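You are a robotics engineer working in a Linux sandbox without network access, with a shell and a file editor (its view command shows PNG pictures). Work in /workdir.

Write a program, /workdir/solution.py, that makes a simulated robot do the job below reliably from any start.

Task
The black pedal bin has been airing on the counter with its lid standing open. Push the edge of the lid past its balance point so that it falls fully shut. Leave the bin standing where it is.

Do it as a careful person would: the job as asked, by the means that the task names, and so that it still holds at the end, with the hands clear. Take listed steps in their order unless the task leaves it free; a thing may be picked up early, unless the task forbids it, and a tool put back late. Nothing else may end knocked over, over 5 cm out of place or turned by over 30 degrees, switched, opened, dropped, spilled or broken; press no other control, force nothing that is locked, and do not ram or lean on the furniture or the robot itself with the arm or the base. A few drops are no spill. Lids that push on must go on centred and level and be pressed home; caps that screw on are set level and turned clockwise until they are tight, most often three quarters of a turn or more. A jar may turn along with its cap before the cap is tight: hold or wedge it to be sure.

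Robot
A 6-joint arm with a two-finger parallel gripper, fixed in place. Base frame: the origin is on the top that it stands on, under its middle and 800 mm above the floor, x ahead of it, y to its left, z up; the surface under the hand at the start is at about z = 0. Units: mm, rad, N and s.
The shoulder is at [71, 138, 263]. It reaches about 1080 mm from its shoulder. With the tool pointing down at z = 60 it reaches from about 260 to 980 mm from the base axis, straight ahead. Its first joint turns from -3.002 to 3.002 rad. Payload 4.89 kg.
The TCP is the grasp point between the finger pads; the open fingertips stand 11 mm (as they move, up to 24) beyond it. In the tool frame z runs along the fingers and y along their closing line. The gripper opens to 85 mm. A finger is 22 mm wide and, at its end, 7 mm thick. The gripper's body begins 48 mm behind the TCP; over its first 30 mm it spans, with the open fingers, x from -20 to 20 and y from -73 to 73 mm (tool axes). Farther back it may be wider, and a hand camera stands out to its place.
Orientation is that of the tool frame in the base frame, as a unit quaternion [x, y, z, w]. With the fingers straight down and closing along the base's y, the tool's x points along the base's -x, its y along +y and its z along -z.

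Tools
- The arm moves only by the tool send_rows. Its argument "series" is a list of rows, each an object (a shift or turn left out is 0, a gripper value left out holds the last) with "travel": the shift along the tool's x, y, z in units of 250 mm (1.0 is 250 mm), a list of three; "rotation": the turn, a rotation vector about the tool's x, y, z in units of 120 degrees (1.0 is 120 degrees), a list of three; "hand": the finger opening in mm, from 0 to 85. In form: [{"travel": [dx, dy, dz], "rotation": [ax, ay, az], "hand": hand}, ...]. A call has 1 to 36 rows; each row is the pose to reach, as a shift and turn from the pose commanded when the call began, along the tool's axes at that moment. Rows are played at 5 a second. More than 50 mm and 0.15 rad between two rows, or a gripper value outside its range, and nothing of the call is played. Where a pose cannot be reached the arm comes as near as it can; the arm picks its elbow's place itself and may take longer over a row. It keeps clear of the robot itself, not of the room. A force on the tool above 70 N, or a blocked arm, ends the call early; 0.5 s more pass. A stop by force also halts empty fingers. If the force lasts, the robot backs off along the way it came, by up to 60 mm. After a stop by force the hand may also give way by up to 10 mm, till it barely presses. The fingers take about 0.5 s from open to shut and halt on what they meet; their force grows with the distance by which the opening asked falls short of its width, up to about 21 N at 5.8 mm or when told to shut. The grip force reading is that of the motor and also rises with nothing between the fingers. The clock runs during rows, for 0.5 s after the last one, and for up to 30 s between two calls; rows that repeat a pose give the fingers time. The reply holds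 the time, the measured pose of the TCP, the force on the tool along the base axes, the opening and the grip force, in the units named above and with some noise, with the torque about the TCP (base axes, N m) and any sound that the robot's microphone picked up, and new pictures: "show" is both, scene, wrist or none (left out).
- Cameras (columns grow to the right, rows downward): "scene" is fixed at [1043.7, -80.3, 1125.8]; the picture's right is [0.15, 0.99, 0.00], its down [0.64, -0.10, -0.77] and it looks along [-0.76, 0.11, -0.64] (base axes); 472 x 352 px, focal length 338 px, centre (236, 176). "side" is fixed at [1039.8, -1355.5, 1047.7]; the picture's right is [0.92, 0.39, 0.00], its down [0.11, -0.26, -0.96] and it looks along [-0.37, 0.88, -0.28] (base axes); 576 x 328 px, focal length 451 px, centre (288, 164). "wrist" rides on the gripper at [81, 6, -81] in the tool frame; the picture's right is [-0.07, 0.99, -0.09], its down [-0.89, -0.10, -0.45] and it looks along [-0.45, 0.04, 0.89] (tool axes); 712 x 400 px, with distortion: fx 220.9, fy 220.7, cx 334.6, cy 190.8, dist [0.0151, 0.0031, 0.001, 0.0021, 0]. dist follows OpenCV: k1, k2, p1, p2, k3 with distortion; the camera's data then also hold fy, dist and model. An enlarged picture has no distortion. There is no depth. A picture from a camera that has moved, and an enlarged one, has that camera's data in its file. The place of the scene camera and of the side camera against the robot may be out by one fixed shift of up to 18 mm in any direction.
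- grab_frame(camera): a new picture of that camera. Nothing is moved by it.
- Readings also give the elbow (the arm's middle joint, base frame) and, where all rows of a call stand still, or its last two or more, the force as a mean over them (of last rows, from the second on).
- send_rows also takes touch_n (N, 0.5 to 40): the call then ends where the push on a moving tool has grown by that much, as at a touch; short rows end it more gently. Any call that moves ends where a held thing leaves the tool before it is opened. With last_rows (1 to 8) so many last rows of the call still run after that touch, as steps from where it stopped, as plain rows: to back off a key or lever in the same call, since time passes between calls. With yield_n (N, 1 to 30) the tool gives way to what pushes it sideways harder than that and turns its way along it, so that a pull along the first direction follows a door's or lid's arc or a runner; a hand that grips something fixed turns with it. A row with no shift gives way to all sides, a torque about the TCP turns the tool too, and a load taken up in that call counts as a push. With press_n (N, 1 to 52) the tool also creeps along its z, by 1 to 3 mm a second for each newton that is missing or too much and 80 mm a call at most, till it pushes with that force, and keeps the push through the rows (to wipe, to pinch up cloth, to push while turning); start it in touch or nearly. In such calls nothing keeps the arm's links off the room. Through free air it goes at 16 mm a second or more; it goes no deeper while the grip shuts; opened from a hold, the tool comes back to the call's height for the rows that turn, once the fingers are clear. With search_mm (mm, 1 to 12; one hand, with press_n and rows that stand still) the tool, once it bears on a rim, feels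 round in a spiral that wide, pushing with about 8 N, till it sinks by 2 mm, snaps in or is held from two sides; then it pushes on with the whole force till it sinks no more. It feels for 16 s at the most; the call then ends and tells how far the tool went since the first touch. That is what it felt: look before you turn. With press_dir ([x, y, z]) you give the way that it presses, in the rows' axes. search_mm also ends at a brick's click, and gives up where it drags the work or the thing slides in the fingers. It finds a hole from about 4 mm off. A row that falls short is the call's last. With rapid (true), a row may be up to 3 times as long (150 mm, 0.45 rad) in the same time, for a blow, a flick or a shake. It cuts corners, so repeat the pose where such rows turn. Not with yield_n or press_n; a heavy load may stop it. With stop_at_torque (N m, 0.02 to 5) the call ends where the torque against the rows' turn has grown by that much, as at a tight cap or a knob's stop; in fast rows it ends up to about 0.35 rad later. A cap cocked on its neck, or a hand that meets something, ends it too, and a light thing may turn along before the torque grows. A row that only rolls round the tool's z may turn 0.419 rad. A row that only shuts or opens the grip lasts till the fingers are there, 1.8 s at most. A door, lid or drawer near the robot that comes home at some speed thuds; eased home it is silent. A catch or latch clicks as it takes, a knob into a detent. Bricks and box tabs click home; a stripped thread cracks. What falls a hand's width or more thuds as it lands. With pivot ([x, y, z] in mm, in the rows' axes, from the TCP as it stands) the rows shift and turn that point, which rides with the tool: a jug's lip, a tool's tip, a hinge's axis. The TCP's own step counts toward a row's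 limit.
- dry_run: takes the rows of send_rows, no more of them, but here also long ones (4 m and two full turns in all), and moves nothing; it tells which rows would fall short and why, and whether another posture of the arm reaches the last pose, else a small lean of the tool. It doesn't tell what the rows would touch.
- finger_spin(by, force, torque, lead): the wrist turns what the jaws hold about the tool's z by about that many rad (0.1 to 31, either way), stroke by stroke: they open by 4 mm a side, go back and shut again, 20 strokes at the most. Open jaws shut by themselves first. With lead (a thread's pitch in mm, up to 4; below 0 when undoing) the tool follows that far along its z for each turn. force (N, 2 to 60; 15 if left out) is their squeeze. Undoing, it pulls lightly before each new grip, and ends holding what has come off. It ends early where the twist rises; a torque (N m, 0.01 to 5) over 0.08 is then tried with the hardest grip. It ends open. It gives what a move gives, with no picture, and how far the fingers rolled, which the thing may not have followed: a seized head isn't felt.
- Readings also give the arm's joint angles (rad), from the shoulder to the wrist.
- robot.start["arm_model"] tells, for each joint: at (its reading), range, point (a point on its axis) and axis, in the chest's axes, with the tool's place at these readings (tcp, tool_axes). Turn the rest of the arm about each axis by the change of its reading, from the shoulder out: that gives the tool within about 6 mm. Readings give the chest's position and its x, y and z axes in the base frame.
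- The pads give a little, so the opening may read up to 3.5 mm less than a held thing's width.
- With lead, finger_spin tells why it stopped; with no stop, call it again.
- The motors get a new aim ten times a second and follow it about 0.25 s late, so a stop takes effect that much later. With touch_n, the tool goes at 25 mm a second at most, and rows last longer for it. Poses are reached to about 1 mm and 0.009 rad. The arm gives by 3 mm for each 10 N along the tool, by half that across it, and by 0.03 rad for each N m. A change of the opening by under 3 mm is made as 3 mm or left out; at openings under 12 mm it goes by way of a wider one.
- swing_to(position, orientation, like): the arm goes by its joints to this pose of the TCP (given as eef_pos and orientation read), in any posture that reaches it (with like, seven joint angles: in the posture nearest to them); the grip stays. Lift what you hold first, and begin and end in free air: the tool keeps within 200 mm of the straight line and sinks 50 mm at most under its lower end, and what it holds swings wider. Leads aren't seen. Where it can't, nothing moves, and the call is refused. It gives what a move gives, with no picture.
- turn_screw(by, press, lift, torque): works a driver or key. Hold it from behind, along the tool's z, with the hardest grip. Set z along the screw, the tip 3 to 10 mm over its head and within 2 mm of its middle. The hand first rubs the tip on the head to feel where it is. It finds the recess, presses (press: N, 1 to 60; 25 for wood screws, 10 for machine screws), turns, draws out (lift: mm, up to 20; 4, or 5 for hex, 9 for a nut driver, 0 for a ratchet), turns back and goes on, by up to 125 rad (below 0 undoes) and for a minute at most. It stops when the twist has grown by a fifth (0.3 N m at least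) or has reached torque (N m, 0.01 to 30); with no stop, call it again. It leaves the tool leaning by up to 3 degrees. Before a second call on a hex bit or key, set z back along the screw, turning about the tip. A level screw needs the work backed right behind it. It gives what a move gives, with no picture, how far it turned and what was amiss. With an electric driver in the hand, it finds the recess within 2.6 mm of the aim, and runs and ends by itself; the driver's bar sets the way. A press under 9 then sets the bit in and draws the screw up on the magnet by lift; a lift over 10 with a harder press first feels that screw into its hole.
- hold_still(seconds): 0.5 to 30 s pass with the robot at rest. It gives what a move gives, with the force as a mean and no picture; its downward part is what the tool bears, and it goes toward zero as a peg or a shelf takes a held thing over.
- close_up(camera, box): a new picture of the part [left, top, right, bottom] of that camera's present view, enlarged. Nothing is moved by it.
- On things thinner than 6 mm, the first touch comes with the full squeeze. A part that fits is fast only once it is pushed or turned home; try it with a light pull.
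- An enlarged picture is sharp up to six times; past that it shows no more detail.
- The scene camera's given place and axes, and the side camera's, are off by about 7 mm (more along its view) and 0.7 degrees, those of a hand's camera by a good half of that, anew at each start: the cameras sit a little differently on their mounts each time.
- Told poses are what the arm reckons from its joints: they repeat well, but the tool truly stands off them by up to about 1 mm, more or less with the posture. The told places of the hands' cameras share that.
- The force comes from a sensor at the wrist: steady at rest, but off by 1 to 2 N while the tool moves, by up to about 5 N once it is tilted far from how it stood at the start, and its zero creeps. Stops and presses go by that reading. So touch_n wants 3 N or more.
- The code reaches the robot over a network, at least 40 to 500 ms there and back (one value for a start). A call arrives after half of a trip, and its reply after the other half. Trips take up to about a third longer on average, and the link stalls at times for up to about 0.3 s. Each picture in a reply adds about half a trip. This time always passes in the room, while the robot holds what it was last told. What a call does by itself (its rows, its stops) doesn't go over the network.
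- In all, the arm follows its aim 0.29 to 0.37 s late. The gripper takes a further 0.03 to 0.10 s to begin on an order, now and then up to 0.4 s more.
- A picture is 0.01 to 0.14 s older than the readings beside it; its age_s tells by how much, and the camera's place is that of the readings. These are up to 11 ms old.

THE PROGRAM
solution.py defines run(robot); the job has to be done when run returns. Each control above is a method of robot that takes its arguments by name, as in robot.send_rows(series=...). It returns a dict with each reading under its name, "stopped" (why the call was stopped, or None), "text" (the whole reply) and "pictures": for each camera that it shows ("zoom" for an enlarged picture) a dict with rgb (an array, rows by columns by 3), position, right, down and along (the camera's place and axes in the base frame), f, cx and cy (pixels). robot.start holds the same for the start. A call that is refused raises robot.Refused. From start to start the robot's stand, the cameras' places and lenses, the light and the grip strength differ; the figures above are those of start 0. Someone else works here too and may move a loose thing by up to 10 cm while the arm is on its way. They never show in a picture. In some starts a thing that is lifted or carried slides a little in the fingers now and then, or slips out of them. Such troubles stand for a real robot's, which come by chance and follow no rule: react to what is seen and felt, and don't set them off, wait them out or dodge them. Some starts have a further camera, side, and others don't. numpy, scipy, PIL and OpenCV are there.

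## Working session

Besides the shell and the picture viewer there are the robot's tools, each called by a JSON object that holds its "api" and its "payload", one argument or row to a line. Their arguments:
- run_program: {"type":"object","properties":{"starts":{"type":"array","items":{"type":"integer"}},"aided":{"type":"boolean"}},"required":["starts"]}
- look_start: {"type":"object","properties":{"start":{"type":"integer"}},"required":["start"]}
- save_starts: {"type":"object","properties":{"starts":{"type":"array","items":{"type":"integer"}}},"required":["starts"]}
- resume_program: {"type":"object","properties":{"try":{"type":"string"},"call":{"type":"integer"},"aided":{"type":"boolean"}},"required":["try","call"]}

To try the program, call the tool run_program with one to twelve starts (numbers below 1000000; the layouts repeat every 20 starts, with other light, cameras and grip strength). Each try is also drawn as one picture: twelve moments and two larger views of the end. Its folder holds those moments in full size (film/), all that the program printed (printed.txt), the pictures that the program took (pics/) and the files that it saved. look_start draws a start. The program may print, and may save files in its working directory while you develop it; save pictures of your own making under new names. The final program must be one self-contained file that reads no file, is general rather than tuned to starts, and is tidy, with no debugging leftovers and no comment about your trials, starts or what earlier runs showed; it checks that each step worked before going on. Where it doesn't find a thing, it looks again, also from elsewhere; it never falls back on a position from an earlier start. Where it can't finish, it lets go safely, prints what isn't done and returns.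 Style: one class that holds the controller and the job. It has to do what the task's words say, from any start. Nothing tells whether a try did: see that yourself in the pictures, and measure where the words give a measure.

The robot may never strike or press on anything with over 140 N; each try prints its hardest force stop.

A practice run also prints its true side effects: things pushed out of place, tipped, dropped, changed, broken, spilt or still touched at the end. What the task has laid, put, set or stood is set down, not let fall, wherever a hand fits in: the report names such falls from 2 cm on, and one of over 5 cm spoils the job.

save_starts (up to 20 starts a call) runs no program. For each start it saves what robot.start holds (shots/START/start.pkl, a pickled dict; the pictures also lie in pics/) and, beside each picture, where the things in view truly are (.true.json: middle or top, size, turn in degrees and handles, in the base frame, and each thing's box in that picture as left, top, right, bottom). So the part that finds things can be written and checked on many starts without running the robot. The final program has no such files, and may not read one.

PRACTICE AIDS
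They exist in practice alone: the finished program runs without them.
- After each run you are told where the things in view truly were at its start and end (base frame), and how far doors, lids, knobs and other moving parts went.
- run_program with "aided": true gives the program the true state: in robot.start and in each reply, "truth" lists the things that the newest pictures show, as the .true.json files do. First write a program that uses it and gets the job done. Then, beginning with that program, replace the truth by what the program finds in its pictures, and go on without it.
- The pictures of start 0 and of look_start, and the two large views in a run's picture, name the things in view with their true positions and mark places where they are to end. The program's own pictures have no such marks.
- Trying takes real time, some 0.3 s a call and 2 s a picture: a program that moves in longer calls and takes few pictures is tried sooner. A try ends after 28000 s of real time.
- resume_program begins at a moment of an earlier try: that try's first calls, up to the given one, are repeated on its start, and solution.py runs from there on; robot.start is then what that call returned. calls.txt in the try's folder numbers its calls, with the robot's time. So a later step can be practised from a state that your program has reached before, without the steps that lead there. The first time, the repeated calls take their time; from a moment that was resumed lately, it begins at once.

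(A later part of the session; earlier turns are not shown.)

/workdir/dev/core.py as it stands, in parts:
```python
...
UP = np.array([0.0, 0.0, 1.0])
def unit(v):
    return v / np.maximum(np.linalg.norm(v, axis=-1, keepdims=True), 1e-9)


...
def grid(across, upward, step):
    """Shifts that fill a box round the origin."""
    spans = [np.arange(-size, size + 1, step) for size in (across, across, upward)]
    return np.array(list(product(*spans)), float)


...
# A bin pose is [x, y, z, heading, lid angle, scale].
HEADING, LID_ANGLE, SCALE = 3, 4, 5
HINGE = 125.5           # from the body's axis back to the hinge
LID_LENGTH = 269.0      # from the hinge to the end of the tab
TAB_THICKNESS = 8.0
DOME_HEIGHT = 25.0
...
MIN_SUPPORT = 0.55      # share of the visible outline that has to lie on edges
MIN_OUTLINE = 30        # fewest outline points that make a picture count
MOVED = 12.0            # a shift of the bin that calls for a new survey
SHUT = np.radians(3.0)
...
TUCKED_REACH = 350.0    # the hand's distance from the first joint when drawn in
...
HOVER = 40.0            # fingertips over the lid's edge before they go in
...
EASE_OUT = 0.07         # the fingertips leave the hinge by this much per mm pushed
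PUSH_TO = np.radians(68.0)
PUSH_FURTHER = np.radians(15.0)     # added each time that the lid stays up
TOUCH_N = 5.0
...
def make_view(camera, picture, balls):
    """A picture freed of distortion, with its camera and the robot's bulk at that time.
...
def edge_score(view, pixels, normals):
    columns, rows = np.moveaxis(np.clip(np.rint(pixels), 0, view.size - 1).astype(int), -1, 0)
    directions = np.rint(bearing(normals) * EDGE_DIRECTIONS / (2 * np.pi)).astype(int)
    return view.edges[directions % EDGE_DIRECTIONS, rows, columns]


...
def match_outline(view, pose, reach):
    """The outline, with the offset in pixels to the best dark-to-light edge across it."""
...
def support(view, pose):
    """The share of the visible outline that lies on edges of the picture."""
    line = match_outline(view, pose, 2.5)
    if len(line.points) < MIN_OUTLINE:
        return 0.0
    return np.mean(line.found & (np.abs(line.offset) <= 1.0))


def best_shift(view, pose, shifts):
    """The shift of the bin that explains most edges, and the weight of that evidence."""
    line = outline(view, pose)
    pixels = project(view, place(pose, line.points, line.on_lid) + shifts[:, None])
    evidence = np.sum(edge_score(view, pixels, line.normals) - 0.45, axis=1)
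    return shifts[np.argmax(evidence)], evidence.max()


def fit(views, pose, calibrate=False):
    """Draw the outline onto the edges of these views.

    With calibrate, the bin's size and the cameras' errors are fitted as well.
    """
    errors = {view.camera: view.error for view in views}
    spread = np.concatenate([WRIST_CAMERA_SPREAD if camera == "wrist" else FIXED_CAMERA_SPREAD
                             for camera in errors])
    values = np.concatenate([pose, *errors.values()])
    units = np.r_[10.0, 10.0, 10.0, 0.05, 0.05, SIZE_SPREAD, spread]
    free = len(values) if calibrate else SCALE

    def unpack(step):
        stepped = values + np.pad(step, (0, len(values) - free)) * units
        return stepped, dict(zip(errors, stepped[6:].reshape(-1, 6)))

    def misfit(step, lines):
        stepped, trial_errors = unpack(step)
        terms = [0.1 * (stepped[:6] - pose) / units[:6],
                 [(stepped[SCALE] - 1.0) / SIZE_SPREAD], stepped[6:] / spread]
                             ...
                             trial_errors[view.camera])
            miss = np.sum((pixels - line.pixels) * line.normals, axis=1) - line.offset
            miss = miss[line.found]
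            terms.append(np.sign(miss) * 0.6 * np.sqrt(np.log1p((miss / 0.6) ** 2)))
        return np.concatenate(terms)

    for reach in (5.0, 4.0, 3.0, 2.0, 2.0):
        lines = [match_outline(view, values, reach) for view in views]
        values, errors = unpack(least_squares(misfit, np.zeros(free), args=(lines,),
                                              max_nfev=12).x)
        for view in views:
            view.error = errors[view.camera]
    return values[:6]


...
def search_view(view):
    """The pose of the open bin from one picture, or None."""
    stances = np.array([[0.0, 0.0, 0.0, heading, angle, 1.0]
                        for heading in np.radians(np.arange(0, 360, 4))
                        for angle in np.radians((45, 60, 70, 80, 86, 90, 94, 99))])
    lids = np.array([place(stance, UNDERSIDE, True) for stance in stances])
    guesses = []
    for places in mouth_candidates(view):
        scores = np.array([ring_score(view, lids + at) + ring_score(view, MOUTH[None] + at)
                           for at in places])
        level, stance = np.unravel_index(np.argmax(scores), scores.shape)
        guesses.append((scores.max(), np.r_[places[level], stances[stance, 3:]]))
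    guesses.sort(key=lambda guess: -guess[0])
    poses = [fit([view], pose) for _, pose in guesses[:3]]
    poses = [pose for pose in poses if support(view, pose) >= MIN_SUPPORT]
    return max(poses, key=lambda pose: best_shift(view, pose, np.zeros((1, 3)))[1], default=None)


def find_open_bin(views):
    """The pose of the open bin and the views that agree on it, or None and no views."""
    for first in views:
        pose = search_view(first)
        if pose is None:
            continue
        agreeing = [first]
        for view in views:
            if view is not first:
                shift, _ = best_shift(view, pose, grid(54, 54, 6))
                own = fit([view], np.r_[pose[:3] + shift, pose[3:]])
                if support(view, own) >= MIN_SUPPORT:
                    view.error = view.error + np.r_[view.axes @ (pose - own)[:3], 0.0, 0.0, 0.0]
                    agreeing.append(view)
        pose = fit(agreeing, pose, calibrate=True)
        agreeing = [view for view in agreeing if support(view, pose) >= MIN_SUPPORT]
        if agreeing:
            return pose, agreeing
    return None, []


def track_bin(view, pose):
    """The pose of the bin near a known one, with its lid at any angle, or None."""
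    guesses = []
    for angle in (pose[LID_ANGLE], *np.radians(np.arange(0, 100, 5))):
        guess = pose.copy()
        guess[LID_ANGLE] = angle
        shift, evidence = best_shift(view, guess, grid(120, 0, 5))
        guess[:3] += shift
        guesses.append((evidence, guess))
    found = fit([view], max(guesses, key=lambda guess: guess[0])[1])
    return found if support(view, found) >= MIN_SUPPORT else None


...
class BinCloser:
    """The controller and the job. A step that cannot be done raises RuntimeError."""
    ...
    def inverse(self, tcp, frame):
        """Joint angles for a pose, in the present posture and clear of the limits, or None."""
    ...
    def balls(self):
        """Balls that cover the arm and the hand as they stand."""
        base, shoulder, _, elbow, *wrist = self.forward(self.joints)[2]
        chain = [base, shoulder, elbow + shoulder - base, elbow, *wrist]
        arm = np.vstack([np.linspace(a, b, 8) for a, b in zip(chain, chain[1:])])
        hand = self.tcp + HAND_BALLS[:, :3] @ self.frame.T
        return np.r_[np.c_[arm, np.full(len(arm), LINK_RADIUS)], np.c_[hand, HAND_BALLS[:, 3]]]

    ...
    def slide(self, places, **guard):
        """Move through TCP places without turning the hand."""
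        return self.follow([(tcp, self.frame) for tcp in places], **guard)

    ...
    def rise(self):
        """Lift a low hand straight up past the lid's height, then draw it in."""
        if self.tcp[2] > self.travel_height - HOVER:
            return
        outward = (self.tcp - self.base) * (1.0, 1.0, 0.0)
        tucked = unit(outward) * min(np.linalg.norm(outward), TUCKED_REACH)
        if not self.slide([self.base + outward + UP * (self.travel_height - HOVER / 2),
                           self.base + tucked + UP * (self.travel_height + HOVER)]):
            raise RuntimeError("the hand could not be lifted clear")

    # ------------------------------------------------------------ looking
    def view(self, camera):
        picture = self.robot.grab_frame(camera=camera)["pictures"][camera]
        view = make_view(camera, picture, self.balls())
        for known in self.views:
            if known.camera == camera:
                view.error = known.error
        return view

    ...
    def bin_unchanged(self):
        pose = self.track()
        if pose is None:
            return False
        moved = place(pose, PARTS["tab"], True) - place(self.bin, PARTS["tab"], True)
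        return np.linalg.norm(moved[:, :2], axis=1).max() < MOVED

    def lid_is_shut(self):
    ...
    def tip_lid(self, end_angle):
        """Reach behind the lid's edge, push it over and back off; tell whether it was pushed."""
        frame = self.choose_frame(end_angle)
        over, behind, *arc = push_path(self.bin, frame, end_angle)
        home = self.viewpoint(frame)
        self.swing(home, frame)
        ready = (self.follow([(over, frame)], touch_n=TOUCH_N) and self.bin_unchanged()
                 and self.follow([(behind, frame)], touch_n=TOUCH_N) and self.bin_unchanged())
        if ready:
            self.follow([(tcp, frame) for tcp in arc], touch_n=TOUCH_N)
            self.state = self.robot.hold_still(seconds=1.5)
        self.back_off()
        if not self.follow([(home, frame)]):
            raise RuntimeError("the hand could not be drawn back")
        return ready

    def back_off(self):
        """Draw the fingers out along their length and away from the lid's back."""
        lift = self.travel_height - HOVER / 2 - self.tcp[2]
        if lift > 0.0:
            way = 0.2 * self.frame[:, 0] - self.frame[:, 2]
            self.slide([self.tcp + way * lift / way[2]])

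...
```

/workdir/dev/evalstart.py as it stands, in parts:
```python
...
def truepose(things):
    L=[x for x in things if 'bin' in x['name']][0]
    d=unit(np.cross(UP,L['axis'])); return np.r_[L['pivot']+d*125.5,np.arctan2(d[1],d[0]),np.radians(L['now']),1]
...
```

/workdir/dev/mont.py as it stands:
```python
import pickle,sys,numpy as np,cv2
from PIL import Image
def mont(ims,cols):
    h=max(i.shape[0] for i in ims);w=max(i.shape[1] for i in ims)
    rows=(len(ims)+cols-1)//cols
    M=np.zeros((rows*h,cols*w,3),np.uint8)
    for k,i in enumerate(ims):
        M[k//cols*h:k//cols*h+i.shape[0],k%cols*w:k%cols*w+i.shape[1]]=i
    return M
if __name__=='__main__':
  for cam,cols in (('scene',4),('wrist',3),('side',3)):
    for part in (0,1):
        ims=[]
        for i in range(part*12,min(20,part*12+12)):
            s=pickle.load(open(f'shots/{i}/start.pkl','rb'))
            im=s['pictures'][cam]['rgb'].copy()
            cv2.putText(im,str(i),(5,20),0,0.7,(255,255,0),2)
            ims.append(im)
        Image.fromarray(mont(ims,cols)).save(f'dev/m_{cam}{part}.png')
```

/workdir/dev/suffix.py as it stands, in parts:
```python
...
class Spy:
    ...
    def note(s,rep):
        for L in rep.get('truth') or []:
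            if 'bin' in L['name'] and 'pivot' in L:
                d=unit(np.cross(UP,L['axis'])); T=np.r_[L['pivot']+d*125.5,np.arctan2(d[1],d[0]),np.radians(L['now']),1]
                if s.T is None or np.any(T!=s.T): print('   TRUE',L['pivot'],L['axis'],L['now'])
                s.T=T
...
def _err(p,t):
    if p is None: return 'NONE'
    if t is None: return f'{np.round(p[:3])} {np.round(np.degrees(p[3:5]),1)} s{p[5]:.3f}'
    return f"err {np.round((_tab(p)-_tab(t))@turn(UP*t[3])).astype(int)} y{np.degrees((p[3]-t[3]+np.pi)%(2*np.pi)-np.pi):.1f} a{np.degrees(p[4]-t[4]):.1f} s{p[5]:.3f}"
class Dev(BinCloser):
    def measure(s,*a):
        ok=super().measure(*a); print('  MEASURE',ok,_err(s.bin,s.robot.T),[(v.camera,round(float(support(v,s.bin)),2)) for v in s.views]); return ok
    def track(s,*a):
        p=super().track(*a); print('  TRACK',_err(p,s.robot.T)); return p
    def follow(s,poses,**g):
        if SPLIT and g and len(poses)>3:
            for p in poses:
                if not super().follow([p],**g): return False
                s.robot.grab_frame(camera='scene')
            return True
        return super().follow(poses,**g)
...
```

{"api": "run_program", "payload": {
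  "starts": [21,20,5],
  "aided": true
}}

```text
start 21: the program ran to its end; ended at 79 s after 33 calls; force stops 0; side effects: none; picture: runs/005_start21/film.png
truly, at the start (base frame, mm): pedal bin lid middle [695.0, -552.0, 472.0], turned to 94.0 degrees (shut 0.0, open 94.0); kadai pan middle [476.0, 84.0, 194.0], turned -46.0 degrees; steel spatula middle [413.0, -76.0, 218.0], turned 55.0 degrees
truly, at the end (base frame, mm): pedal bin lid middle [546.0, -537.0, 361.0], turned to -0.0 degrees (shut 0.0, open 94.0)
truly, parts that move: pedal bin lid turns from 0 (shut) to 94 (open) degrees: 94 at the start, -0 to 94 on the way, -0 at the end
   TRUE [672.0, -550.0, 347.0] [0.1, 0.99, 0.0] 94.0
  MEASURE True err [-7 -7  6] y-0.1 a-0.4 s0.998 [('scene', 0.91), ('side', 0.88), ('wrist', 0.93)]
send 11 4.6 [365.4, 171.0, 751.6] F [0.2, -0.6, -1.2]  
send 36 12.7 [454.8, -124.9, 775.7] F [-0.1, 2.3, -0.4]  
send 16 16.8 [414.1, -239.3, 792.1] F [0.1, 1.7, -1.3]  
  MEASURE True err [11 -2  0] y-0.0 a-0.4 s0.988 [('scene', 0.91), ('side', 0.89), ('wrist', 0.83)]
send 6 22.3 [400.7, -240.2, 788.9] F [-0.5, 1.2, -1.6]  
send 14 39.8 [703.4, -485.0, 677.2] F [-0.9, 2.5, -1.7]  
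  TRACK err [10 -2 -1] y-0.0 a-0.2 s0.988
send 5 46.5 [735.7, -542.2, 598.4] F [-0.9, 2.3, -0.7]  
  TRACK err [ 9 -2 -1] y0.0 a-0.1 s0.988
send 3 49.8 [718.6, -540.3, 603.6] F [0.5, 2.3, -1.6]  
   TRUE [672.0, -550.0, 347.0] [0.1, 0.99, 0.0] 93.7
   TRUE [672.0, -550.0, 347.0] [0.1, 0.99, 0.0] 93.8
send 3 52.4 [701.3, -539.0, 608.3] F [-0.1, 1.7, -1.6]  
   TRUE [672.0, -550.0, 347.0] [0.1, 0.99, 0.0] 90.4
send 3 54.9 [683.4, -537.1, 611.6] F [-0.3, 1.5, -1.5]  
   TRUE [672.0, -550.0, 347.0] [0.1, 0.99, 0.0] 86.9
send 3 57.4 [665.7, -535.5, 613.0] F [0.0, 1.4, -2.1]  
   TRUE [672.0, -550.0, 347.0] [0.1, 0.99, 0.0] 83.7
send 3 60.0 [646.7, -533.4, 613.8] F [0.2, 1.8, -1.1]  
   TRUE [672.0, -550.0, 347.0] [0.1, 0.99, 0.0] 80.2
send 3 62.6 [629.0, -531.1, 612.5] F [0.1, 2.0, -1.3]  
   TRUE [672.0, -550.0, 347.0] [0.1, 0.99, 0.0] 76.4
send 3 65.2 [609.6, -530.3, 610.5] F [-0.1, 1.5, -1.8]  
   TRUE [672.0, -550.0, 347.0] [0.1, 0.99, 0.0] 63.6
   TRUE [672.0, -550.0, 347.0] [0.1, 0.99, 0.0] 51.3
send 3 67.8 [592.9, -528.1, 607.0] F [0.2, 1.9, -2.2]  ['heard: thud']
   TRUE [672.0, -550.0, 347.0] [0.1, 0.99, 0.0] -0.0
send 3 70.4 [573.9, -525.7, 601.0] F [0.1, 1.0, -1.2]  
hold 0 73.3 [574.0, -525.7, 601.0] F [0.3, 1.2, -1.2]  
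send 5 75.2 [562.2, -470.8, 685.8] F [-0.3, 0.9, -2.0]  
send 11 78.3 [401.1, -240.0, 788.6] F [-0.2, 2.0, -2.7]  
  TRACK err [ 8 -5  6] y-1.2 a0.5 s0.988
Done: the lid has fallen shut and the hand is clear.

start 20: the program ran to its end; ended at 63 s after 32 calls; force stops 0; side effects: none; picture: runs/005_start20/film.png
truly, at the start (base frame, mm): pedal bin lid middle [426.0, 74.0, 474.0], turned to 94.0 degrees (shut 0.0, open 94.0); steel spatula middle [157.0, 243.0, 220.0], turned 97.0 degrees
truly, at the end (base frame, mm): pedal bin lid middle [544.0, -17.0, 363.0], turned to -0.0 degrees (shut 0.0, open 94.0)
truly, parts that move: pedal bin lid turns from 0 (shut) to 94 (open) degrees: 94 at the start, -0 to 94 on the way, -0 at the end
   TRUE [444.0, 60.0, 349.0] [-0.61, -0.79, 0.0] 94.0
  MEASURE True err [-1  0  2] y0.4 a0.3 s1.004 [('scene', 0.82), ('side', 0.89), ('wrist', 0.69)]
send 9 4.3 [351.1, 119.0, 749.8] F [-0.3, 0.2, 0.0]  
send 14 8.2 [534.6, -7.6, 734.1] F [-0.4, 0.3, -0.1]  
  MEASURE True err [0 1 1] y0.3 a0.3 s1.002 [('scene', 0.84), ('side', 0.92), ('wrist', 0.85)]
send 6 14.0 [535.2, -9.0, 732.1] F [-0.5, 0.6, 0.1]  
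send 8 23.4 [382.4, 109.4, 681.9] F [0.0, -0.1, 0.0]  
  TRACK err [1 1 1] y0.3 a0.2 s1.002
send 5 29.2 [381.7, 108.5, 602.4] F [0.1, -0.1, 0.2]  
  TRACK err [1 1 1] y0.3 a0.2 s1.002
send 3 32.6 [395.5, 97.6, 607.2] F [-0.6, 0.4, -0.2]  
send 3 35.4 [410.0, 87.3, 612.5] F [-0.4, 0.3, -0.3]  
send 3 38.1 [424.2, 76.4, 616.0] F [-0.9, 0.2, 0.5]  
   TRUE [444.0, 60.0, 349.0] [-0.61, -0.79, 0.0] 90.5
send 3 40.9 [438.9, 65.4, 618.1] F [-0.4, 0.1, 0.1]  
   TRUE [444.0, 60.0, 349.0] [-0.61, -0.79, 0.0] 86.4
send 3 43.9 [453.1, 53.1, 617.8] F [-0.3, 0.5, 0.1]  
   TRUE [444.0, 60.0, 349.0] [-0.61, -0.79, 0.0] 82.2
send 3 46.7 [468.9, 42.8, 616.8] F [-0.4, 0.2, -0.2]  
   TRUE [444.0, 60.0, 349.0] [-0.61, -0.79, 0.0] 78.2
send 3 49.5 [483.3, 31.2, 614.7] F [-0.1, 0.4, 0.1]  
   TRUE [444.0, 60.0, 349.0] [-0.61, -0.79, 0.0] 70.3
   TRUE [444.0, 60.0, 349.0] [-0.61, -0.79, 0.0] 62.6
send 3 52.4 [497.8, 19.3, 610.5] F [-0.3, 0.5, 0.0]  ['heard: thud']
   TRUE [444.0, 60.0, 349.0] [-0.61, -0.79, 0.0] -0.0
send 3 55.2 [512.8, 9.1, 606.2] F [-0.6, 0.3, 0.2]  
hold 0 58.2 [512.8, 9.1, 606.2] F [-0.5, 0.5, 0.2]  
send 5 60.2 [499.5, 19.5, 688.1] F [-0.3, 0.0, 0.0]  
send 4 62.0 [535.8, -9.6, 732.7] F [-0.2, 0.2, -0.1]  
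  TRACK err [6 1 7] y0.6 a0.7 s1.002
Done: the lid has fallen shut and the hand is clear.

start 5: the program ran to its end; ended at 62 s after 31 calls; force stops 0; side effects: none; picture: runs/005_start5/film.png
truly, at the start (base frame, mm): pedal bin lid middle [909.0, 195.0, 466.0], turned to 87.1 degrees (shut 0.0, open 94.0)
truly, at the end (base frame, mm): pedal bin lid middle [891.0, 63.0, 354.0], turned to -0.0 degrees (shut 0.0, open 94.0)
truly, parts that move: pedal bin lid turns from 0 (shut) to 94 (open) degrees: 87.1 at the start, -0 to 87.1 on the way, -0 at the end
   TRUE [908.0, 187.0, 340.0] [-0.99, 0.13, 0.0] 87.1
  MEASURE True err [ 6 -2  7] y-0.2 a0.1 s1.003 [('scene', 0.87), ('side', 0.93)]
send 28 7.8 [558.4, 115.7, 808.1] F [-2.8, -0.9, 1.3]  
  MEASURE True err [-9  2  1] y-0.8 a0.4 s1.012 [('scene', 0.86), ('side', 0.93), ('wrist', 0.83)]
send 6 12.6 [563.4, 123.2, 798.2] F [-1.6, -1.7, 1.1]  
send 12 27.3 [845.5, 256.1, 667.4] F [-1.5, -1.0, 0.9]  
  TRACK err [-6  2  2] y-0.6 a0.0 s1.012
send 5 33.4 [905.0, 247.2, 594.6] F [-1.8, -1.3, 1.0]  
  TRACK err [-6  2  2] y-0.6 a0.0 s1.012
send 3 36.2 [903.3, 234.2, 597.2] F [-1.8, -0.5, 0.1]  
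send 3 38.5 [900.3, 218.4, 599.8] F [-2.2, -1.4, 0.9]  
send 3 40.7 [898.5, 203.8, 601.2] F [-1.6, -0.2, 1.2]  
send 3 43.0 [896.3, 188.3, 600.7] F [-2.0, -0.8, 0.8]  
   TRUE [908.0, 187.0, 340.0] [-0.99, 0.13, 0.0] 83.3
send 3 45.3 [894.0, 172.7, 601.6] F [-1.3, -0.4, 0.6]  
   TRUE [908.0, 187.0, 340.0] [-0.99, 0.13, 0.0] 80.0
send 3 47.5 [892.7, 158.1, 598.8] F [-1.4, -0.9, 1.5]  
   TRUE [908.0, 187.0, 340.0] [-0.99, 0.13, 0.0] 76.4
send 3 49.8 [889.7, 142.5, 596.8] F [-1.2, -1.7, 1.3]  
   TRUE [908.0, 187.0, 340.0] [-0.99, 0.13, 0.0] 63.9
   TRUE [908.0, 187.0, 340.0] [-0.99, 0.13, 0.0] 56.1
send 3 52.1 [887.7, 127.7, 592.9] F [-1.9, -0.9, 1.1]  ['heard: thud']
   TRUE [908.0, 187.0, 340.0] [-0.99, 0.13, 0.0] -0.0
send 3 54.3 [884.9, 112.8, 589.3] F [-1.7, -0.6, 1.0]  
hold 0 56.9 [884.9, 112.8, 589.3] F [-1.9, -0.8, 1.0]  
send 6 59.0 [814.3, 144.8, 679.3] F [-1.2, -0.9, 0.8]  
send 10 61.9 [562.7, 122.7, 797.9] F [-0.8, -0.7, 1.2]  
  TRACK err [-2  4  3] y1.8 a0.9 s1.012
Done: the lid has fallen shut and the hand is clear.
```

View /workdir/runs/005_start21/film.png

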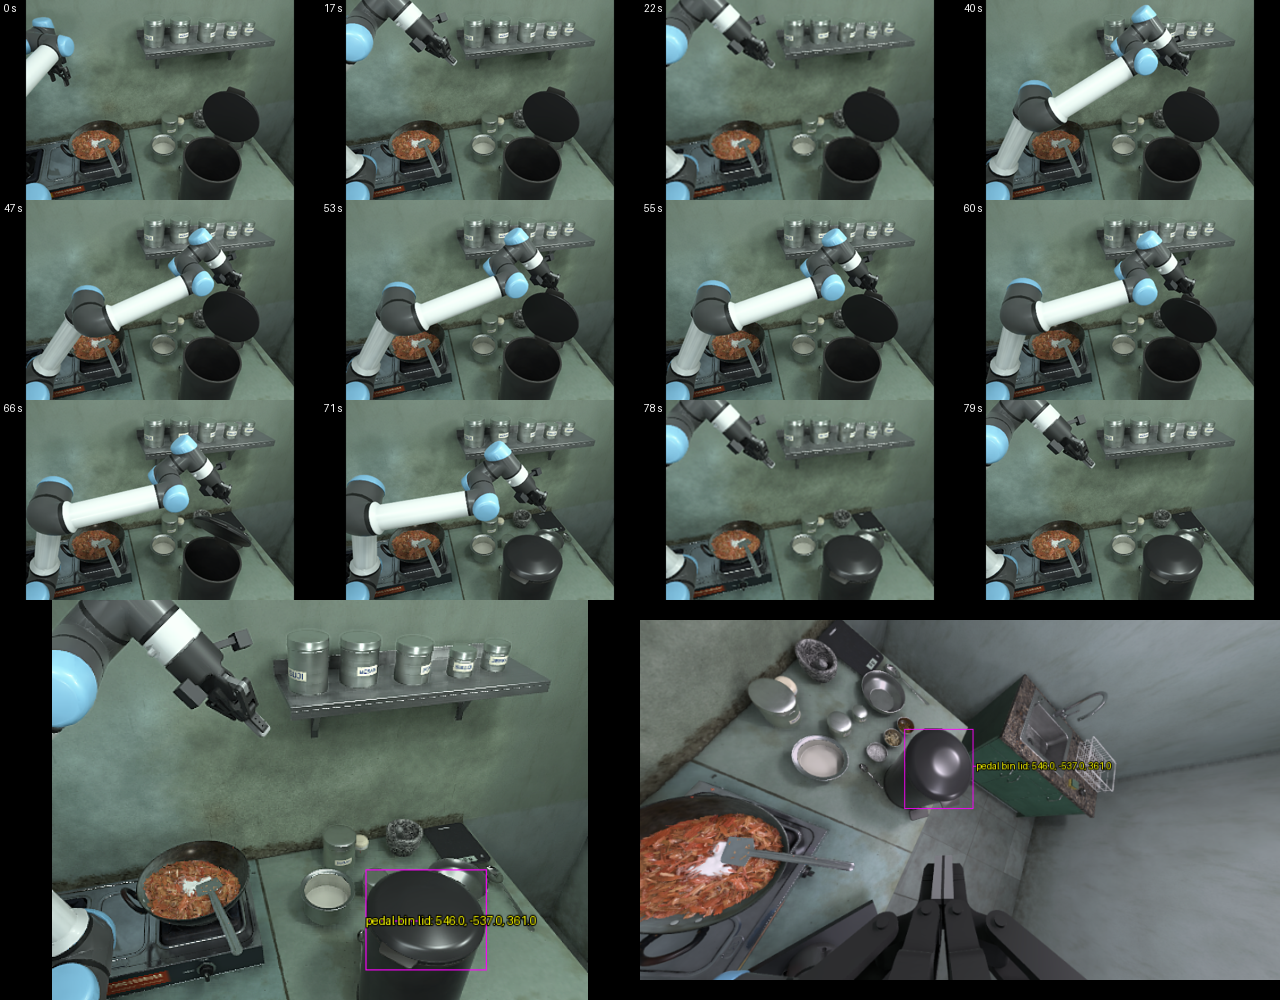

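```bash
cd /workdir; cat > dev/replay.py <<'E'
import sys;sys.path.insert(0,'dev')
from evalstart import *
from mont import mont
from PIL import Image
def draw(v,rgb,pose,crop=None):
    im=cv2.cvtColor((255*(v.grey/255)**.6).astype(np.uint8),cv2.COLOR_GRAY2RGB)
    l=match_outline(v,pose,2.5); S=1;lo=np.zeros(2)
    if crop:
        lo=l.pixels.min(0)-12;S=crop/(l.pixels.max(0)+12-lo).max()
        im=cv2.warpAffine(im,np.array([[S,0,-S*lo[0]],[0,S,-S*lo[1]]]),(crop,crop),flags=cv2.INTER_CUBIC)
    for p,f in zip(l.pixels,l.found&(abs(l.offset)<=1)): cv2.circle(im,tuple(np.rint((p-lo)*S).astype(int).tolist()),1,(0,255,0) if f else (255,0,0),-1)
    return im
def groups(d):
    log=pickle.load(open(d+'/log.pkl','rb')); c=BinCloser(SimpleNamespace(start=log[0][1])); G=[[]]
    for name,rep in log:
        if 'eef_pos' in rep:
            c.state=rep
            if G[-1]: G.append([])
        for k in ('scene','side','wrist'):
            if k in rep.get('pictures',{}): G[-1].append(make_view(k,rep['pictures'][k],c.balls()))
    return c,[g for g in G if g]
def truth(d): return truepose(json.load(open(f"shots/{int(d.split('start')[1])%20}/pics/000_scene.true.json"))['things'])
if __name__=='__main__':
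    ims=[]
    for d in sys.argv[1:]:
        c,G=groups(d); V=[g for g in G[1:] if g[-1].camera=='wrist'][0]
        p,_=find_open_bin(V); ims.append(draw(V[-1],None,p)[:,130:580]); v=G[-1][0]; v.error=V[0].error
        q=track_bin(v,p); ims.append(draw(v,None,p if q is None else q,400))
    Image.fromarray(mont(ims[::2]+ims[1::2],len(ims)//2)).save('dev/a.png')
E
python3 dev/replay.py runs/005_*
```

```text
(no output)
```

View /workdir/dev/a.png

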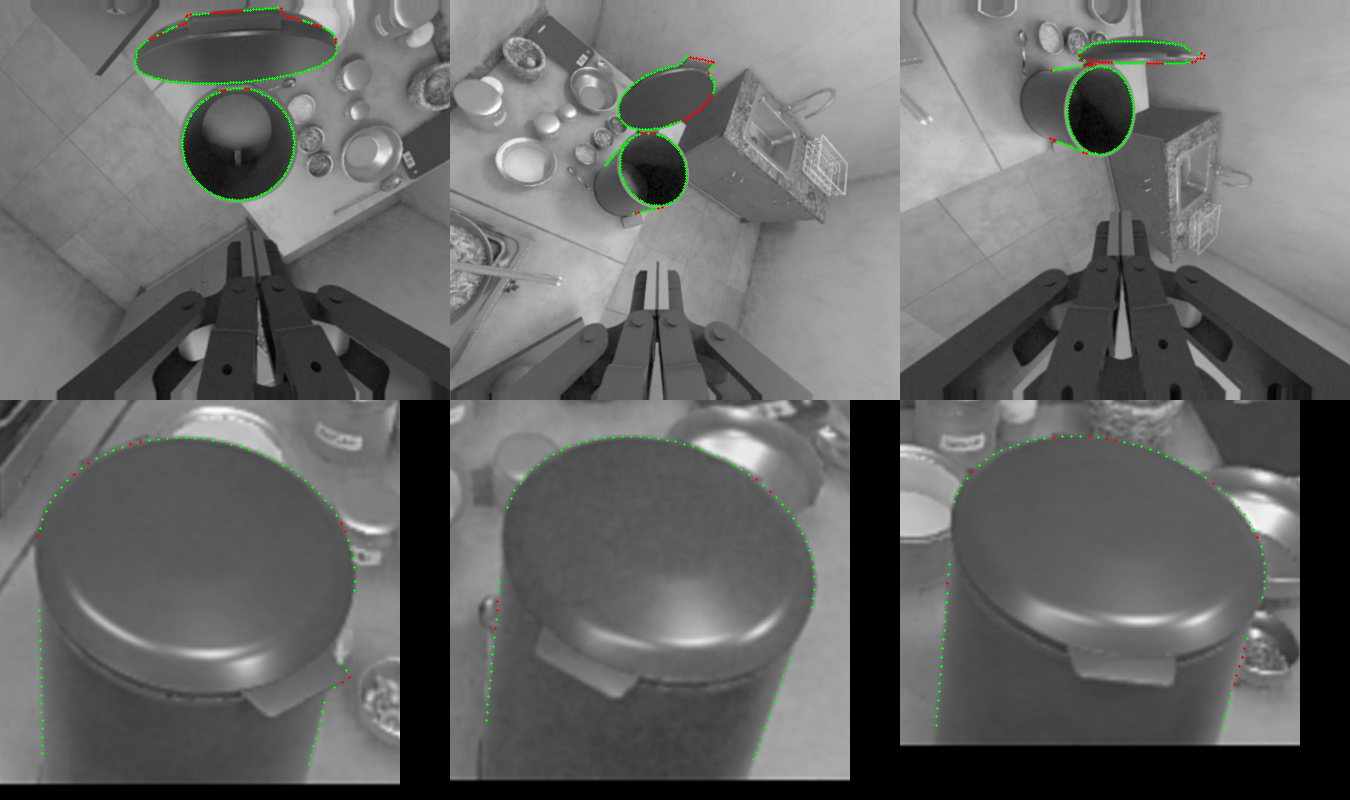

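```bash
cd /workdir; python3 - <<'E'
s=open('dev/core.py').read()
def rep(a,b):
    global s
    assert s.count(a)==1,a
    s=s.replace(a,b)
rep('''HEADING, LID_ANGLE, SCALE = 3, 4, 5
''','''HEADING, LID_ANGLE, SCALE = 3, 4, 5
ON_COUNTER = [0, 1, HEADING, LID_ANGLE]     # what may change once the bin is measured
IN_SPACE = [0, 1, 2, HEADING, LID_ANGLE]
''')
rep('''def fit(views, pose, calibrate=False):
    """Draw the outline onto the edges of these views.

    With calibrate, the bin's size and the cameras' errors are fitted as well.
    """''','''def fit(views, pose, free=None):
    """Pull the outline onto the edges of these views by the free entries of the pose.

    If none are named, the whole pose and the cameras' errors are fitted.
    """''')
rep('''    free = len(values) if calibrate else SCALE
''','''    free = np.arange(len(values)) if free is None else free
''')
rep('''        stepped = values + np.pad(step, (0, len(values) - free)) * units
''','''        stepped = values.copy()
        stepped[free] += step * units[free]
''')
rep("np.zeros(free)","np.zeros(len(free))")
rep("fit([view], pose) for","fit([view], pose, IN_SPACE) for")
rep("np.r_[pose[:3] + shift, pose[3:]])","np.r_[pose[:3] + shift, pose[3:]], IN_SPACE)")
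rep("fit(agreeing, pose, calibrate=True)","fit(agreeing, pose)")
rep("key=lambda guess: guess[0])[1])","key=lambda guess: guess[0])[1], ON_COUNTER)")
rep('''    """The share of the visible outline that lies on edges of the picture."""
    line = match_outline(view, pose, 2.5)
    if len(line.points) < MIN_OUTLINE:
        return 0.0
    return np.mean(line.found & (np.abs(line.offset) <= 1.0))
''','''    """The share of the visible outline that lies on edges, for the worse of lid and body."""
    line = match_outline(view, pose, 2.5)
    on_edge = (line.found & (np.abs(line.offset) <= 1.5)
               & (edge_score(view, line.pixels, line.normals) > 0.2))
    return min(np.sum(on_edge[part]) / max(np.sum(part), MIN_OUTLINE)
               for part in (line.on_lid, ~line.on_lid))
''')
rep("MIN_OUTLINE = 30        # fewest outline points that make a picture count","MIN_OUTLINE = 40        # a part with fewer visible outline points counts for less")
rep("PUSH_TO = np.radians(68.0)","PUSH_TO = np.radians(62.0)")
rep('''        pose = self.track()
        return pose is not None and abs(pose[LID_ANGLE]) < SHUT
''','''        pose = self.track()
        if pose is None:
            return False
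        pose = fit([self.view(view.camera) for view in self.views], pose, ON_COUNTER)
        return abs(pose[LID_ANGLE]) < SHUT
''')
rep('''        tucked = unit(outward) * min(np.linalg.norm(outward), TUCKED_REACH)
        if not self.slide([self.base + outward + UP * (self.travel_height - HOVER / 2),
                           self.base + tucked + UP * (self.travel_height + HOVER)]):
''','''        tucked = unit(outward) * min(np.linalg.norm(outward), TUCKED_REACH)
        places = self.base + np.linspace(outward, tucked, 6) + UP * self.travel_height
        places = [tcp for tcp in places if self.inverse(tcp, self.frame) is not None]
        if not places or not self.slide(places):
''')
rep('''        ready = (self.follow([(over, frame)], touch_n=TOUCH_N) and self.bin_unchanged()
                 and self.follow([(behind, frame)], touch_n=TOUCH_N) and self.bin_unchanged())
        if ready:
            self.follow([(tcp, frame) for tcp in arc], touch_n=TOUCH_N)
            self.state = self.robot.hold_still(seconds=1.5)
        self.back_off()
''','''        try:
            ready = all(self.follow([(tcp, frame)], touch_n=TOUCH_N) and self.bin_unchanged()
                        for tcp in (over, behind))
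            if ready and self.follow([(tcp, frame) for tcp in arc], touch_n=TOUCH_N):
                self.state = self.robot.hold_still(seconds=1.0)
        finally:
            self.back_off()
''')
open('dev/core.py','w').write(s)
s=open('dev/suffix.py').read()
rep("class Dev(BinCloser):","""_fit=fit
def fit(views,pose,free=None):
    p=_fit(views,pose,free)
    if free is ON_COUNTER and len(views)>1: print('  SHUTFIT',_err(p,None),[round(float(support(v,p)),2) for v in views])
    return p
class Dev(BinCloser):""")
rep("            if 'eef_pos' in rep:","            s.log[-1][1]['_kw']=kw\n            if 'eef_pos' in rep and (VERB or rep['stopped']):")
rep("if s.T is None or np.any(T!=s.T)","if s.T is not None and np.any(T!=s.T)")
rep("print('  TRACK',_err(p,s.robot.T));","(VERB or p is None or p[4]<1) and print('  TRACK',_err(p,s.robot.T));")
rep("[(v.camera,round(float(support(v,s.bin)),2)) for v in s.views]","*[f'{v.camera[:2]}{support(v,s.bin):.2f}' for v in s.views]")
s+="VERB=False\n"
open('dev/suffix.py','w').write(s)
E
cat dev/core.py dev/suffix.py > solution.py
```

```text
(no output)
```

{"api": "run_program", "payload": {
  "starts": [102,103,104,106,107,108,109,110,111,112,114,117],
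  "aided": true
}}

```text
start 102: the program ran to its end; ended at 50 s after 18 calls; force stops 0; side effects: none; picture: runs/006_start102/film.png
truly, at the start (base frame, mm): pedal bin lid middle [593.0, -432.0, 471.0], turned to 94.0 degrees (shut 0.0, open 94.0)
truly, at the end (base frame, mm): pedal bin lid middle [471.0, -517.0, 361.0], turned to -0.0 degrees (shut 0.0, open 94.0)
truly, parts that move: pedal bin lid turns from 0 (shut) to 94 (open) degrees: 94 at the start, -0 to 94 on the way, -0 at the end
  MEASURE True err [-1 -3  4] y0.3 a-0.2 s1.005 sc0.91 si0.94 wr0.93
  MEASURE True err [-3  0  3] y0.4 a0.1 s1.004 sc0.90 si0.94 wr0.75
   TRUE [574.0, -445.0, 346.0] [-0.57, 0.82, 0.0] -0.0
  TRACK err [-1 -3  2] y-1.5 a0.1 s1.004
  SHUTFIT [ 473. -517.  348.] [ 2.138e+02 -2.000e-01] s1.004 [0.6, 0.2, 0.03]
Done: the lid has fallen shut and the hand is clear.

start 103: the program ran to its end; ended at 93 s after 34 calls; force stops 0; side effects: none; picture: runs/006_start103/film.png
truly, at the start (base frame, mm): pedal bin lid middle [719.0, -484.0, 466.0], turned to 91.7 degrees (shut 0.0, open 94.0)
truly, at the end (base frame, mm): pedal bin lid middle [575.0, -468.0, 355.0], turned to -0.0 degrees (shut 0.0, open 94.0)
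truly, parts that move: pedal bin lid turns from 0 (shut) to 94 (open) degrees: 91.7 at the start, -0 to 91.7 on the way, -0 at the end
  MEASURE True err [-2  0 -9] y-0.1 a0.0 s1.000 sc0.81 si0.92 wr0.83
  MEASURE True err [-2  4 -7] y-0.2 a0.2 s0.998 sc0.80 si0.92 wr0.76
   TRUE [701.0, -482.0, 340.0] [0.11, 0.99, 0.0] -0.0
  TRACK NONE
  MEASURE False err [-283    4  258] y-0.2 a91.9 s0.998 sc0.80 si0.92 wr0.76
  MEASURE False err [-283    4  258] y-0.2 a91.9 s0.998 sc0.80 si0.92 wr0.76
  MEASURE False err [-283    4  258] y-0.2 a91.9 s0.998 sc0.80 si0.92 wr0.76
  MEASURE False err [-283    4  258] y-0.2 a91.9 s0.998 sc0.80 si0.92 wr0.76
Not done: the bin's lid was not seen to be shut, as no open pedal bin was found.

start 104: the program ran to its end; ended at 57 s after 22 calls; force stops 0; side effects: none; picture: runs/006_start104/film.png
truly, at the start (base frame, mm): pedal bin lid middle [606.0, -493.0, 469.0], turned to 89.2 degrees (shut 0.0, open 94.0)
truly, at the end (base frame, mm): pedal bin lid middle [495.0, -576.0, 357.0], turned to -0.0 degrees (shut 0.0, open 94.0)
truly, parts that move: pedal bin lid turns from 0 (shut) to 94 (open) degrees: 89.2 at the start, -0 to 89.2 on the way, -0 at the end
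  MEASURE True err [ 5 -9  7] y0.1 a0.0 s0.989 sc0.86 si0.88
  MEASURE True err [ 5 -8  7] y0.1 a-0.0 s0.990 sc0.86 si0.86
  MEASURE True err [ 5  5 -1] y-0.5 a0.5 s0.993 sc0.88 si0.86 wr0.63
   TRUE [596.0, -500.0, 343.0] [-0.6, 0.8, 0.0] -0.0
  TRACK err [ 2 10  7] y1.9 a1.4 s0.993
  SHUTFIT [ 494. -582.  344.] [218.7   0.7] s0.993 [0.57, 0.78, 0.03]
Done: the lid has fallen shut and the hand is clear.

start 106: the program ran to its end; ended at 58 s after 18 calls; force stops 0; side effects: none; picture: runs/006_start106/film.png
truly, at the start (base frame, mm): pedal bin lid middle [679.0, -365.0, 467.0], turned to 94.0 degrees (shut 0.0, open 94.0)
truly, at the end (base frame, mm): pedal bin lid middle [537.0, -412.0, 357.0], turned to -0.0 degrees (shut 0.0, open 94.0)
truly, parts that move: pedal bin lid turns from 0 (shut) to 94 (open) degrees: 94 at the start, -0 to 94 on the way, -0 at the end
  MEASURE True err [ 1 -2 -2] y0.0 a-0.3 s1.000 sc0.88 si0.86 wr0.93
  MEASURE True err [-3  3 -3] y-0.0 a-0.2 s1.000 sc0.88 si0.87 wr0.75
   TRUE [657.0, -373.0, 342.0] [-0.31, 0.95, 0.0] -0.0
  TRACK err [-2 -6  9] y-3.4 a2.5 s1.000
  SHUTFIT [ 543. -413.  339.] [196.9   1. ] s1.000 [0.55, 0.85, 0.05]
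Done: the lid has fallen shut and the hand is clear.

start 107: the program ran to its end; ended at 78 s after 32 calls; force stops 0; side effects: none; picture: runs/006_start107/film.png
truly, at the start (base frame, mm): pedal bin lid middle [580.0, -318.0, 466.0], turned to 94.0 degrees (shut 0.0, open 94.0); suji canister lid middle [810.0, 3.0, 777.0], turned -24.0 degrees; suji canister middle [810.0, 3.0, 717.0], turned -24.0 degrees
truly, at the end (base frame, mm): pedal bin lid middle [510.0, -449.0, 355.0], turned to -0.0 degrees (shut 0.0, open 94.0)
truly, parts that move: pedal bin lid turns from 0 (shut) to 94 (open) degrees: 94 at the start, -0 to 94 on the way, -0 at the end
  MEASURE True err [-3  1 -3] y-0.5 a0.3 s1.002 sc0.79 si0.95 wr0.83
  MEASURE True err [-2 -2  1] y-0.8 a0.3 s0.996 sc0.86 si0.95 wr0.60
   TRUE [569.0, -338.0, 341.0] [-0.88, 0.47, 0.0] -0.0
  TRACK NONE
  MEASURE False err [-293   -2  265] y-0.8 a94.3 s0.996 sc0.86 si0.95 wr0.60
  MEASURE False err [-293   -2  265] y-0.8 a94.3 s0.996 sc0.86 si0.95 wr0.60
  MEASURE False err [-293   -2  265] y-0.8 a94.3 s0.996 sc0.86 si0.95 wr0.60
  MEASURE False err [-293   -2  265] y-0.8 a94.3 s0.996 sc0.86 si0.95 wr0.60
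Not done: the bin's lid was not seen to be shut, as no open pedal bin was found.

start 108: the program ran to its end; ended at 39 s after 17 calls; force stops 0; side effects: none; picture: runs/006_start108/film.png
truly, at the start (base frame, mm): pedal bin lid middle [480.0, -332.0, 468.0], turned to 89.0 degrees (shut 0.0, open 94.0); suji canister lid middle [825.0, -21.0, 777.0], turned -86.0 degrees; suji canister middle [825.0, -21.0, 717.0], turned -86.0 degrees
truly, at the end (base frame, mm): pedal bin lid middle [508.0, -467.0, 356.0], turned to -0.0 degrees (shut 0.0, open 94.0)
truly, parts that move: pedal bin lid turns from 0 (shut) to 94 (open) degrees: 89 at the start, -0 to 89 on the way, -0 at the end
  MEASURE True err [ 4  5 -5] y-0.5 a0.1 s0.998 sc0.84 si0.78 wr0.72
  MEASURE True err [ 6 -2 -4] y0.1 a0.1 s0.998 sc0.80 si0.76 wr0.89
   TRUE [483.0, -344.0, 341.0] [-0.98, -0.2, 0.0] -0.0
  TRACK err [8 6 7] y3.7 a2.1 s0.998
  SHUTFIT [ 507. -473.  338.] [281.6   0.5] s0.998 [0.85, 0.49, 0.0]
Done: the lid has fallen shut and the hand is clear.

start 109: the program ran to its end; ended at 48 s after 21 calls; force stops 0; side effects: none; picture: runs/006_start109/film.png
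truly, at the start (base frame, mm): pedal bin lid middle [549.0, -409.0, 467.0], turned to 94.0 degrees (shut 0.0, open 94.0)
truly, at the end (base frame, mm): pedal bin lid middle [538.0, -558.0, 357.0], turned to -0.0 degrees (shut 0.0, open 94.0)
truly, parts that move: pedal bin lid turns from 0 (shut) to 94 (open) degrees: 94 at the start, -0 to 94 on the way, -0 at the end
  MEASURE True err [ 1  4 -3] y0.3 a0.1 s1.009 sc0.87 si0.88 wr0.84
  MEASURE True err [12 -2  8] y0.3 a0.1 s1.001 sc0.83 si0.88
  MEASURE True err [ 0  3 -1] y0.3 a0.2 s1.010 sc0.84 si0.87 wr0.68
   TRUE [547.0, -432.0, 342.0] [-1.0, 0.08, 0.0] -0.0
  TRACK err [5 9 9] y1.5 a2.6 s1.010
  SHUTFIT [ 541. -558.  339.] [265.4   0.8] s1.010 [0.53, 0.55, 0.1]
Done: the lid has fallen shut and the hand is clear.

start 110: the program ran to its end; ended at 40 s after 25 calls; force stops 0; side effects: none; picture: runs/006_start110/film.png
truly, at the start (base frame, mm): pedal bin lid middle [549.0, -341.0, 472.0], turned to 94.0 degrees (shut 0.0, open 94.0)
truly, at the end (base frame, mm): pedal bin lid middle [549.0, -341.0, 472.0], turned to 94.0 degrees (shut 0.0, open 94.0)
truly, parts that move: pedal bin lid turns from 0 (shut) to 94 (open) degrees: 94 at the start, 94 to 94 on the way, 94 at the end
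  MEASURE True err [-14   5   1] y-0.1 a0.2 s1.005 sc0.84 si0.88
  MEASURE True err [-14   6   1] y-0.0 a0.1 s1.005 sc0.84 si0.89
  MEASURE True err [-15   5   1] y-0.1 a0.1 s1.005 sc0.84 si0.87
  MEASURE True err [-15   5   1] y-0.0 a0.1 s1.006 sc0.83 si0.89
  MEASURE True err [-14   5   1] y-0.1 a0.1 s1.005 sc0.83 si0.88
  MEASURE True err [-14   5   1] y-0.1 a0.1 s1.005 sc0.84 si0.89
  MEASURE True err [-15   5   1] y-0.1 a0.1 s1.005 sc0.84 si0.91
Not done: the bin's lid was not seen to be shut, as the lid did not fall.

start 111: the program ran to its end; ended at 47 s after 17 calls; force stops 0; side effects: none; picture: runs/006_start111/film.png
truly, at the start (base frame, mm): pedal bin lid middle [465.0, 698.0, 470.0], turned to 94.0 degrees (shut 0.0, open 94.0)
truly, at the end (base frame, mm): pedal bin lid middle [588.0, 614.0, 359.0], turned to -0.0 degrees (shut 0.0, open 94.0)
truly, parts that move: pedal bin lid turns from 0 (shut) to 94 (open) degrees: 94 at the start, -0 to 94 on the way, -0 at the end
  MEASURE True err [-4 -7  7] y0.4 a-0.3 s1.000 sc0.92 si0.86
  MEASURE True err [-6  4 -6] y-0.1 a0.5 s1.000 sc0.93 si0.86 wr0.78
   TRUE [484.0, 685.0, 345.0] [-0.57, -0.82, 0.0] -0.0
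  TRACK err [-3  3 -6] y0.1 a-0.1 s1.000
  SHUTFIT [585. 619. 339.] [ 3.255e+02 -2.000e-01] s1.000 [0.8, 0.7, 0.28]
Done: the lid has fallen shut and the hand is clear.

start 112: the program ran to its end; ended at 63 s after 19 calls; force stops 0; side effects: none; picture: runs/006_start112/film.png
truly, at the start (base frame, mm): pedal bin lid middle [713.0, -527.0, 473.0], turned to 94.0 degrees (shut 0.0, open 94.0); kadai pan middle [498.0, 86.0, 196.0], turned -45.0 degrees; steel spatula middle [439.0, -75.0, 220.0], turned 56.0 degrees
truly, at the end (base frame, mm): pedal bin lid middle [564.0, -524.0, 363.0], turned to -0.0 degrees (shut 0.0, open 94.0)
truly, parts that move: pedal bin lid turns from 0 (shut) to 94 (open) degrees: 94 at the start, -0 to 94 on the way, -0 at the end
  MEASURE True err [ 6 -6  6] y-0.1 a-1.1 s1.004 sc0.92 si0.88
  MEASURE True err [-6  2 -2] y-0.3 a-0.5 s1.007 sc0.92 si0.83 wr0.92
   TRUE [690.0, -527.0, 349.0] [0.02, 1.0, 0.0] -0.0
  TRACK err [-6  7 -5] y2.1 a-0.0 s1.007
  SHUTFIT [ 571. -526.  344.] [175.7   2. ] s1.007 [0.7, 0.77, 0.4]
Done: the lid has fallen shut and the hand is clear.

start 114: the program ran to its end; ended at 55 s after 18 calls; force stops 0; side effects: none; picture: runs/006_start114/film.png
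truly, at the start (base frame, mm): pedal bin lid middle [663.0, -468.0, 471.0], turned to 86.9 degrees (shut 0.0, open 94.0)
truly, at the end (base frame, mm): pedal bin lid middle [531.0, -450.0, 359.0], turned to -0.0 degrees (shut 0.0, open 94.0)
truly, parts that move: pedal bin lid turns from 0 (shut) to 94 (open) degrees: 86.9 at the start, -0 to 86.9 on the way, -0 at the end
  MEASURE True err [ 1  0 -6] y-0.0 a-0.3 s1.002 sc0.85 si0.93 wr0.69
  MEASURE True err [-4  5 -4] y-0.2 a-0.4 s1.003 sc0.85 si0.94 wr0.68
   TRUE [656.0, -467.0, 345.0] [0.14, 0.99, 0.0] -0.0
  TRACK err [-4  1  1] y-1.7 a1.2 s1.003
  SHUTFIT [ 537. -455.  340.] [170.6   0.9] s1.003 [0.85, 0.8, 0.07]
Done: the lid has fallen shut and the hand is clear.

start 117: the program ran to its end; ended at 57 s after 18 calls; force stops 0; side effects: none; picture: runs/006_start117/film.png
truly, at the start (base frame, mm): pedal bin lid middle [683.0, -438.0, 466.0], turned to 94.0 degrees (shut 0.0, open 94.0)
truly, at the end (base frame, mm): pedal bin lid middle [534.0, -427.0, 356.0], turned to -0.0 degrees (shut 0.0, open 94.0)
truly, parts that move: pedal bin lid turns from 0 (shut) to 94 (open) degrees: 94 at the start, -0 to 94 on the way, -0 at the end
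  MEASURE True err [ 1 -1  5] y0.0 a-0.0 s1.003 sc0.91 si0.88
  MEASURE True err [-1  1 -4] y-0.1 a0.1 s1.003 sc0.90 si0.88 wr0.77
   TRUE [660.0, -436.0, 341.0] [0.07, 1.0, 0.0] -0.0
  TRACK err [ 2 -9  2] y-3.9 a1.3 s1.003
  SHUTFIT [ 535. -428.  337.] [175.1   0.7] s1.003 [0.8, 0.78, 0.07]
Done: the lid has fallen shut and the hand is clear.
```

```bash
cd /workdir; cat > dev/show2.py <<'E'
import sys;sys.path.insert(0,'dev')
from replay import *
import core
ims=[[],[],[]]
for d in sys.argv[1:]:
    c,G=groups(d); T=truth(d); V=[g for g in G[1:] if g[-1].camera=='wrist'][0]; v=V[-1]
    p=fit([v],T,IN_SPACE); ims[0].append(draw(v,None,p,330)); print(d,err(p,T),support(v,p))
    if '110' in d: ims[1].append(ims[0][-1]*0);ims[2].append(ims[0][-1]*0);continue
    log=pickle.load(open(d+'/log.pkl','rb')); k=[n for n,_ in log].index('hold_still'); W={}
    for n,rep in log[k:]:
        if 'eef_pos' in rep: c.state=rep
        for cam,pic in rep.get('pictures',{}).items(): W.setdefault(cam,make_view(cam,pic,c.balls()))
    T[4]=0
    for j,cam in enumerate(('scene','wrist')):
        v=W[cam]; sh,_=best_shift(v,T,grid(30,0,3)); p=fit([v],np.r_[T[:3]+sh,T[3:]],[0,1]) if cam=='scene' else T; ims[j+1].append(draw(v,None,p,330))
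Image.fromarray(mont(sum(ims,[]),len(ims[0]))).save('dev/a.png')
E
python3 dev/show2.py runs/006_start{110,109,104,107,103}
```

```text
runs/006_start110 [-4 12  1] y-1 a1 0.49635036496350365
runs/006_start109 [-8  3  1] y1 a1 0.8
runs/006_start104 [-2 10 -3] y-2 a2 0.34
runs/006_start107 [0 0 1] y-0 a-0 0.7034482758620689
runs/006_start103 [ 0  7 -8] y-0 a-0 0.7681159420289855
```

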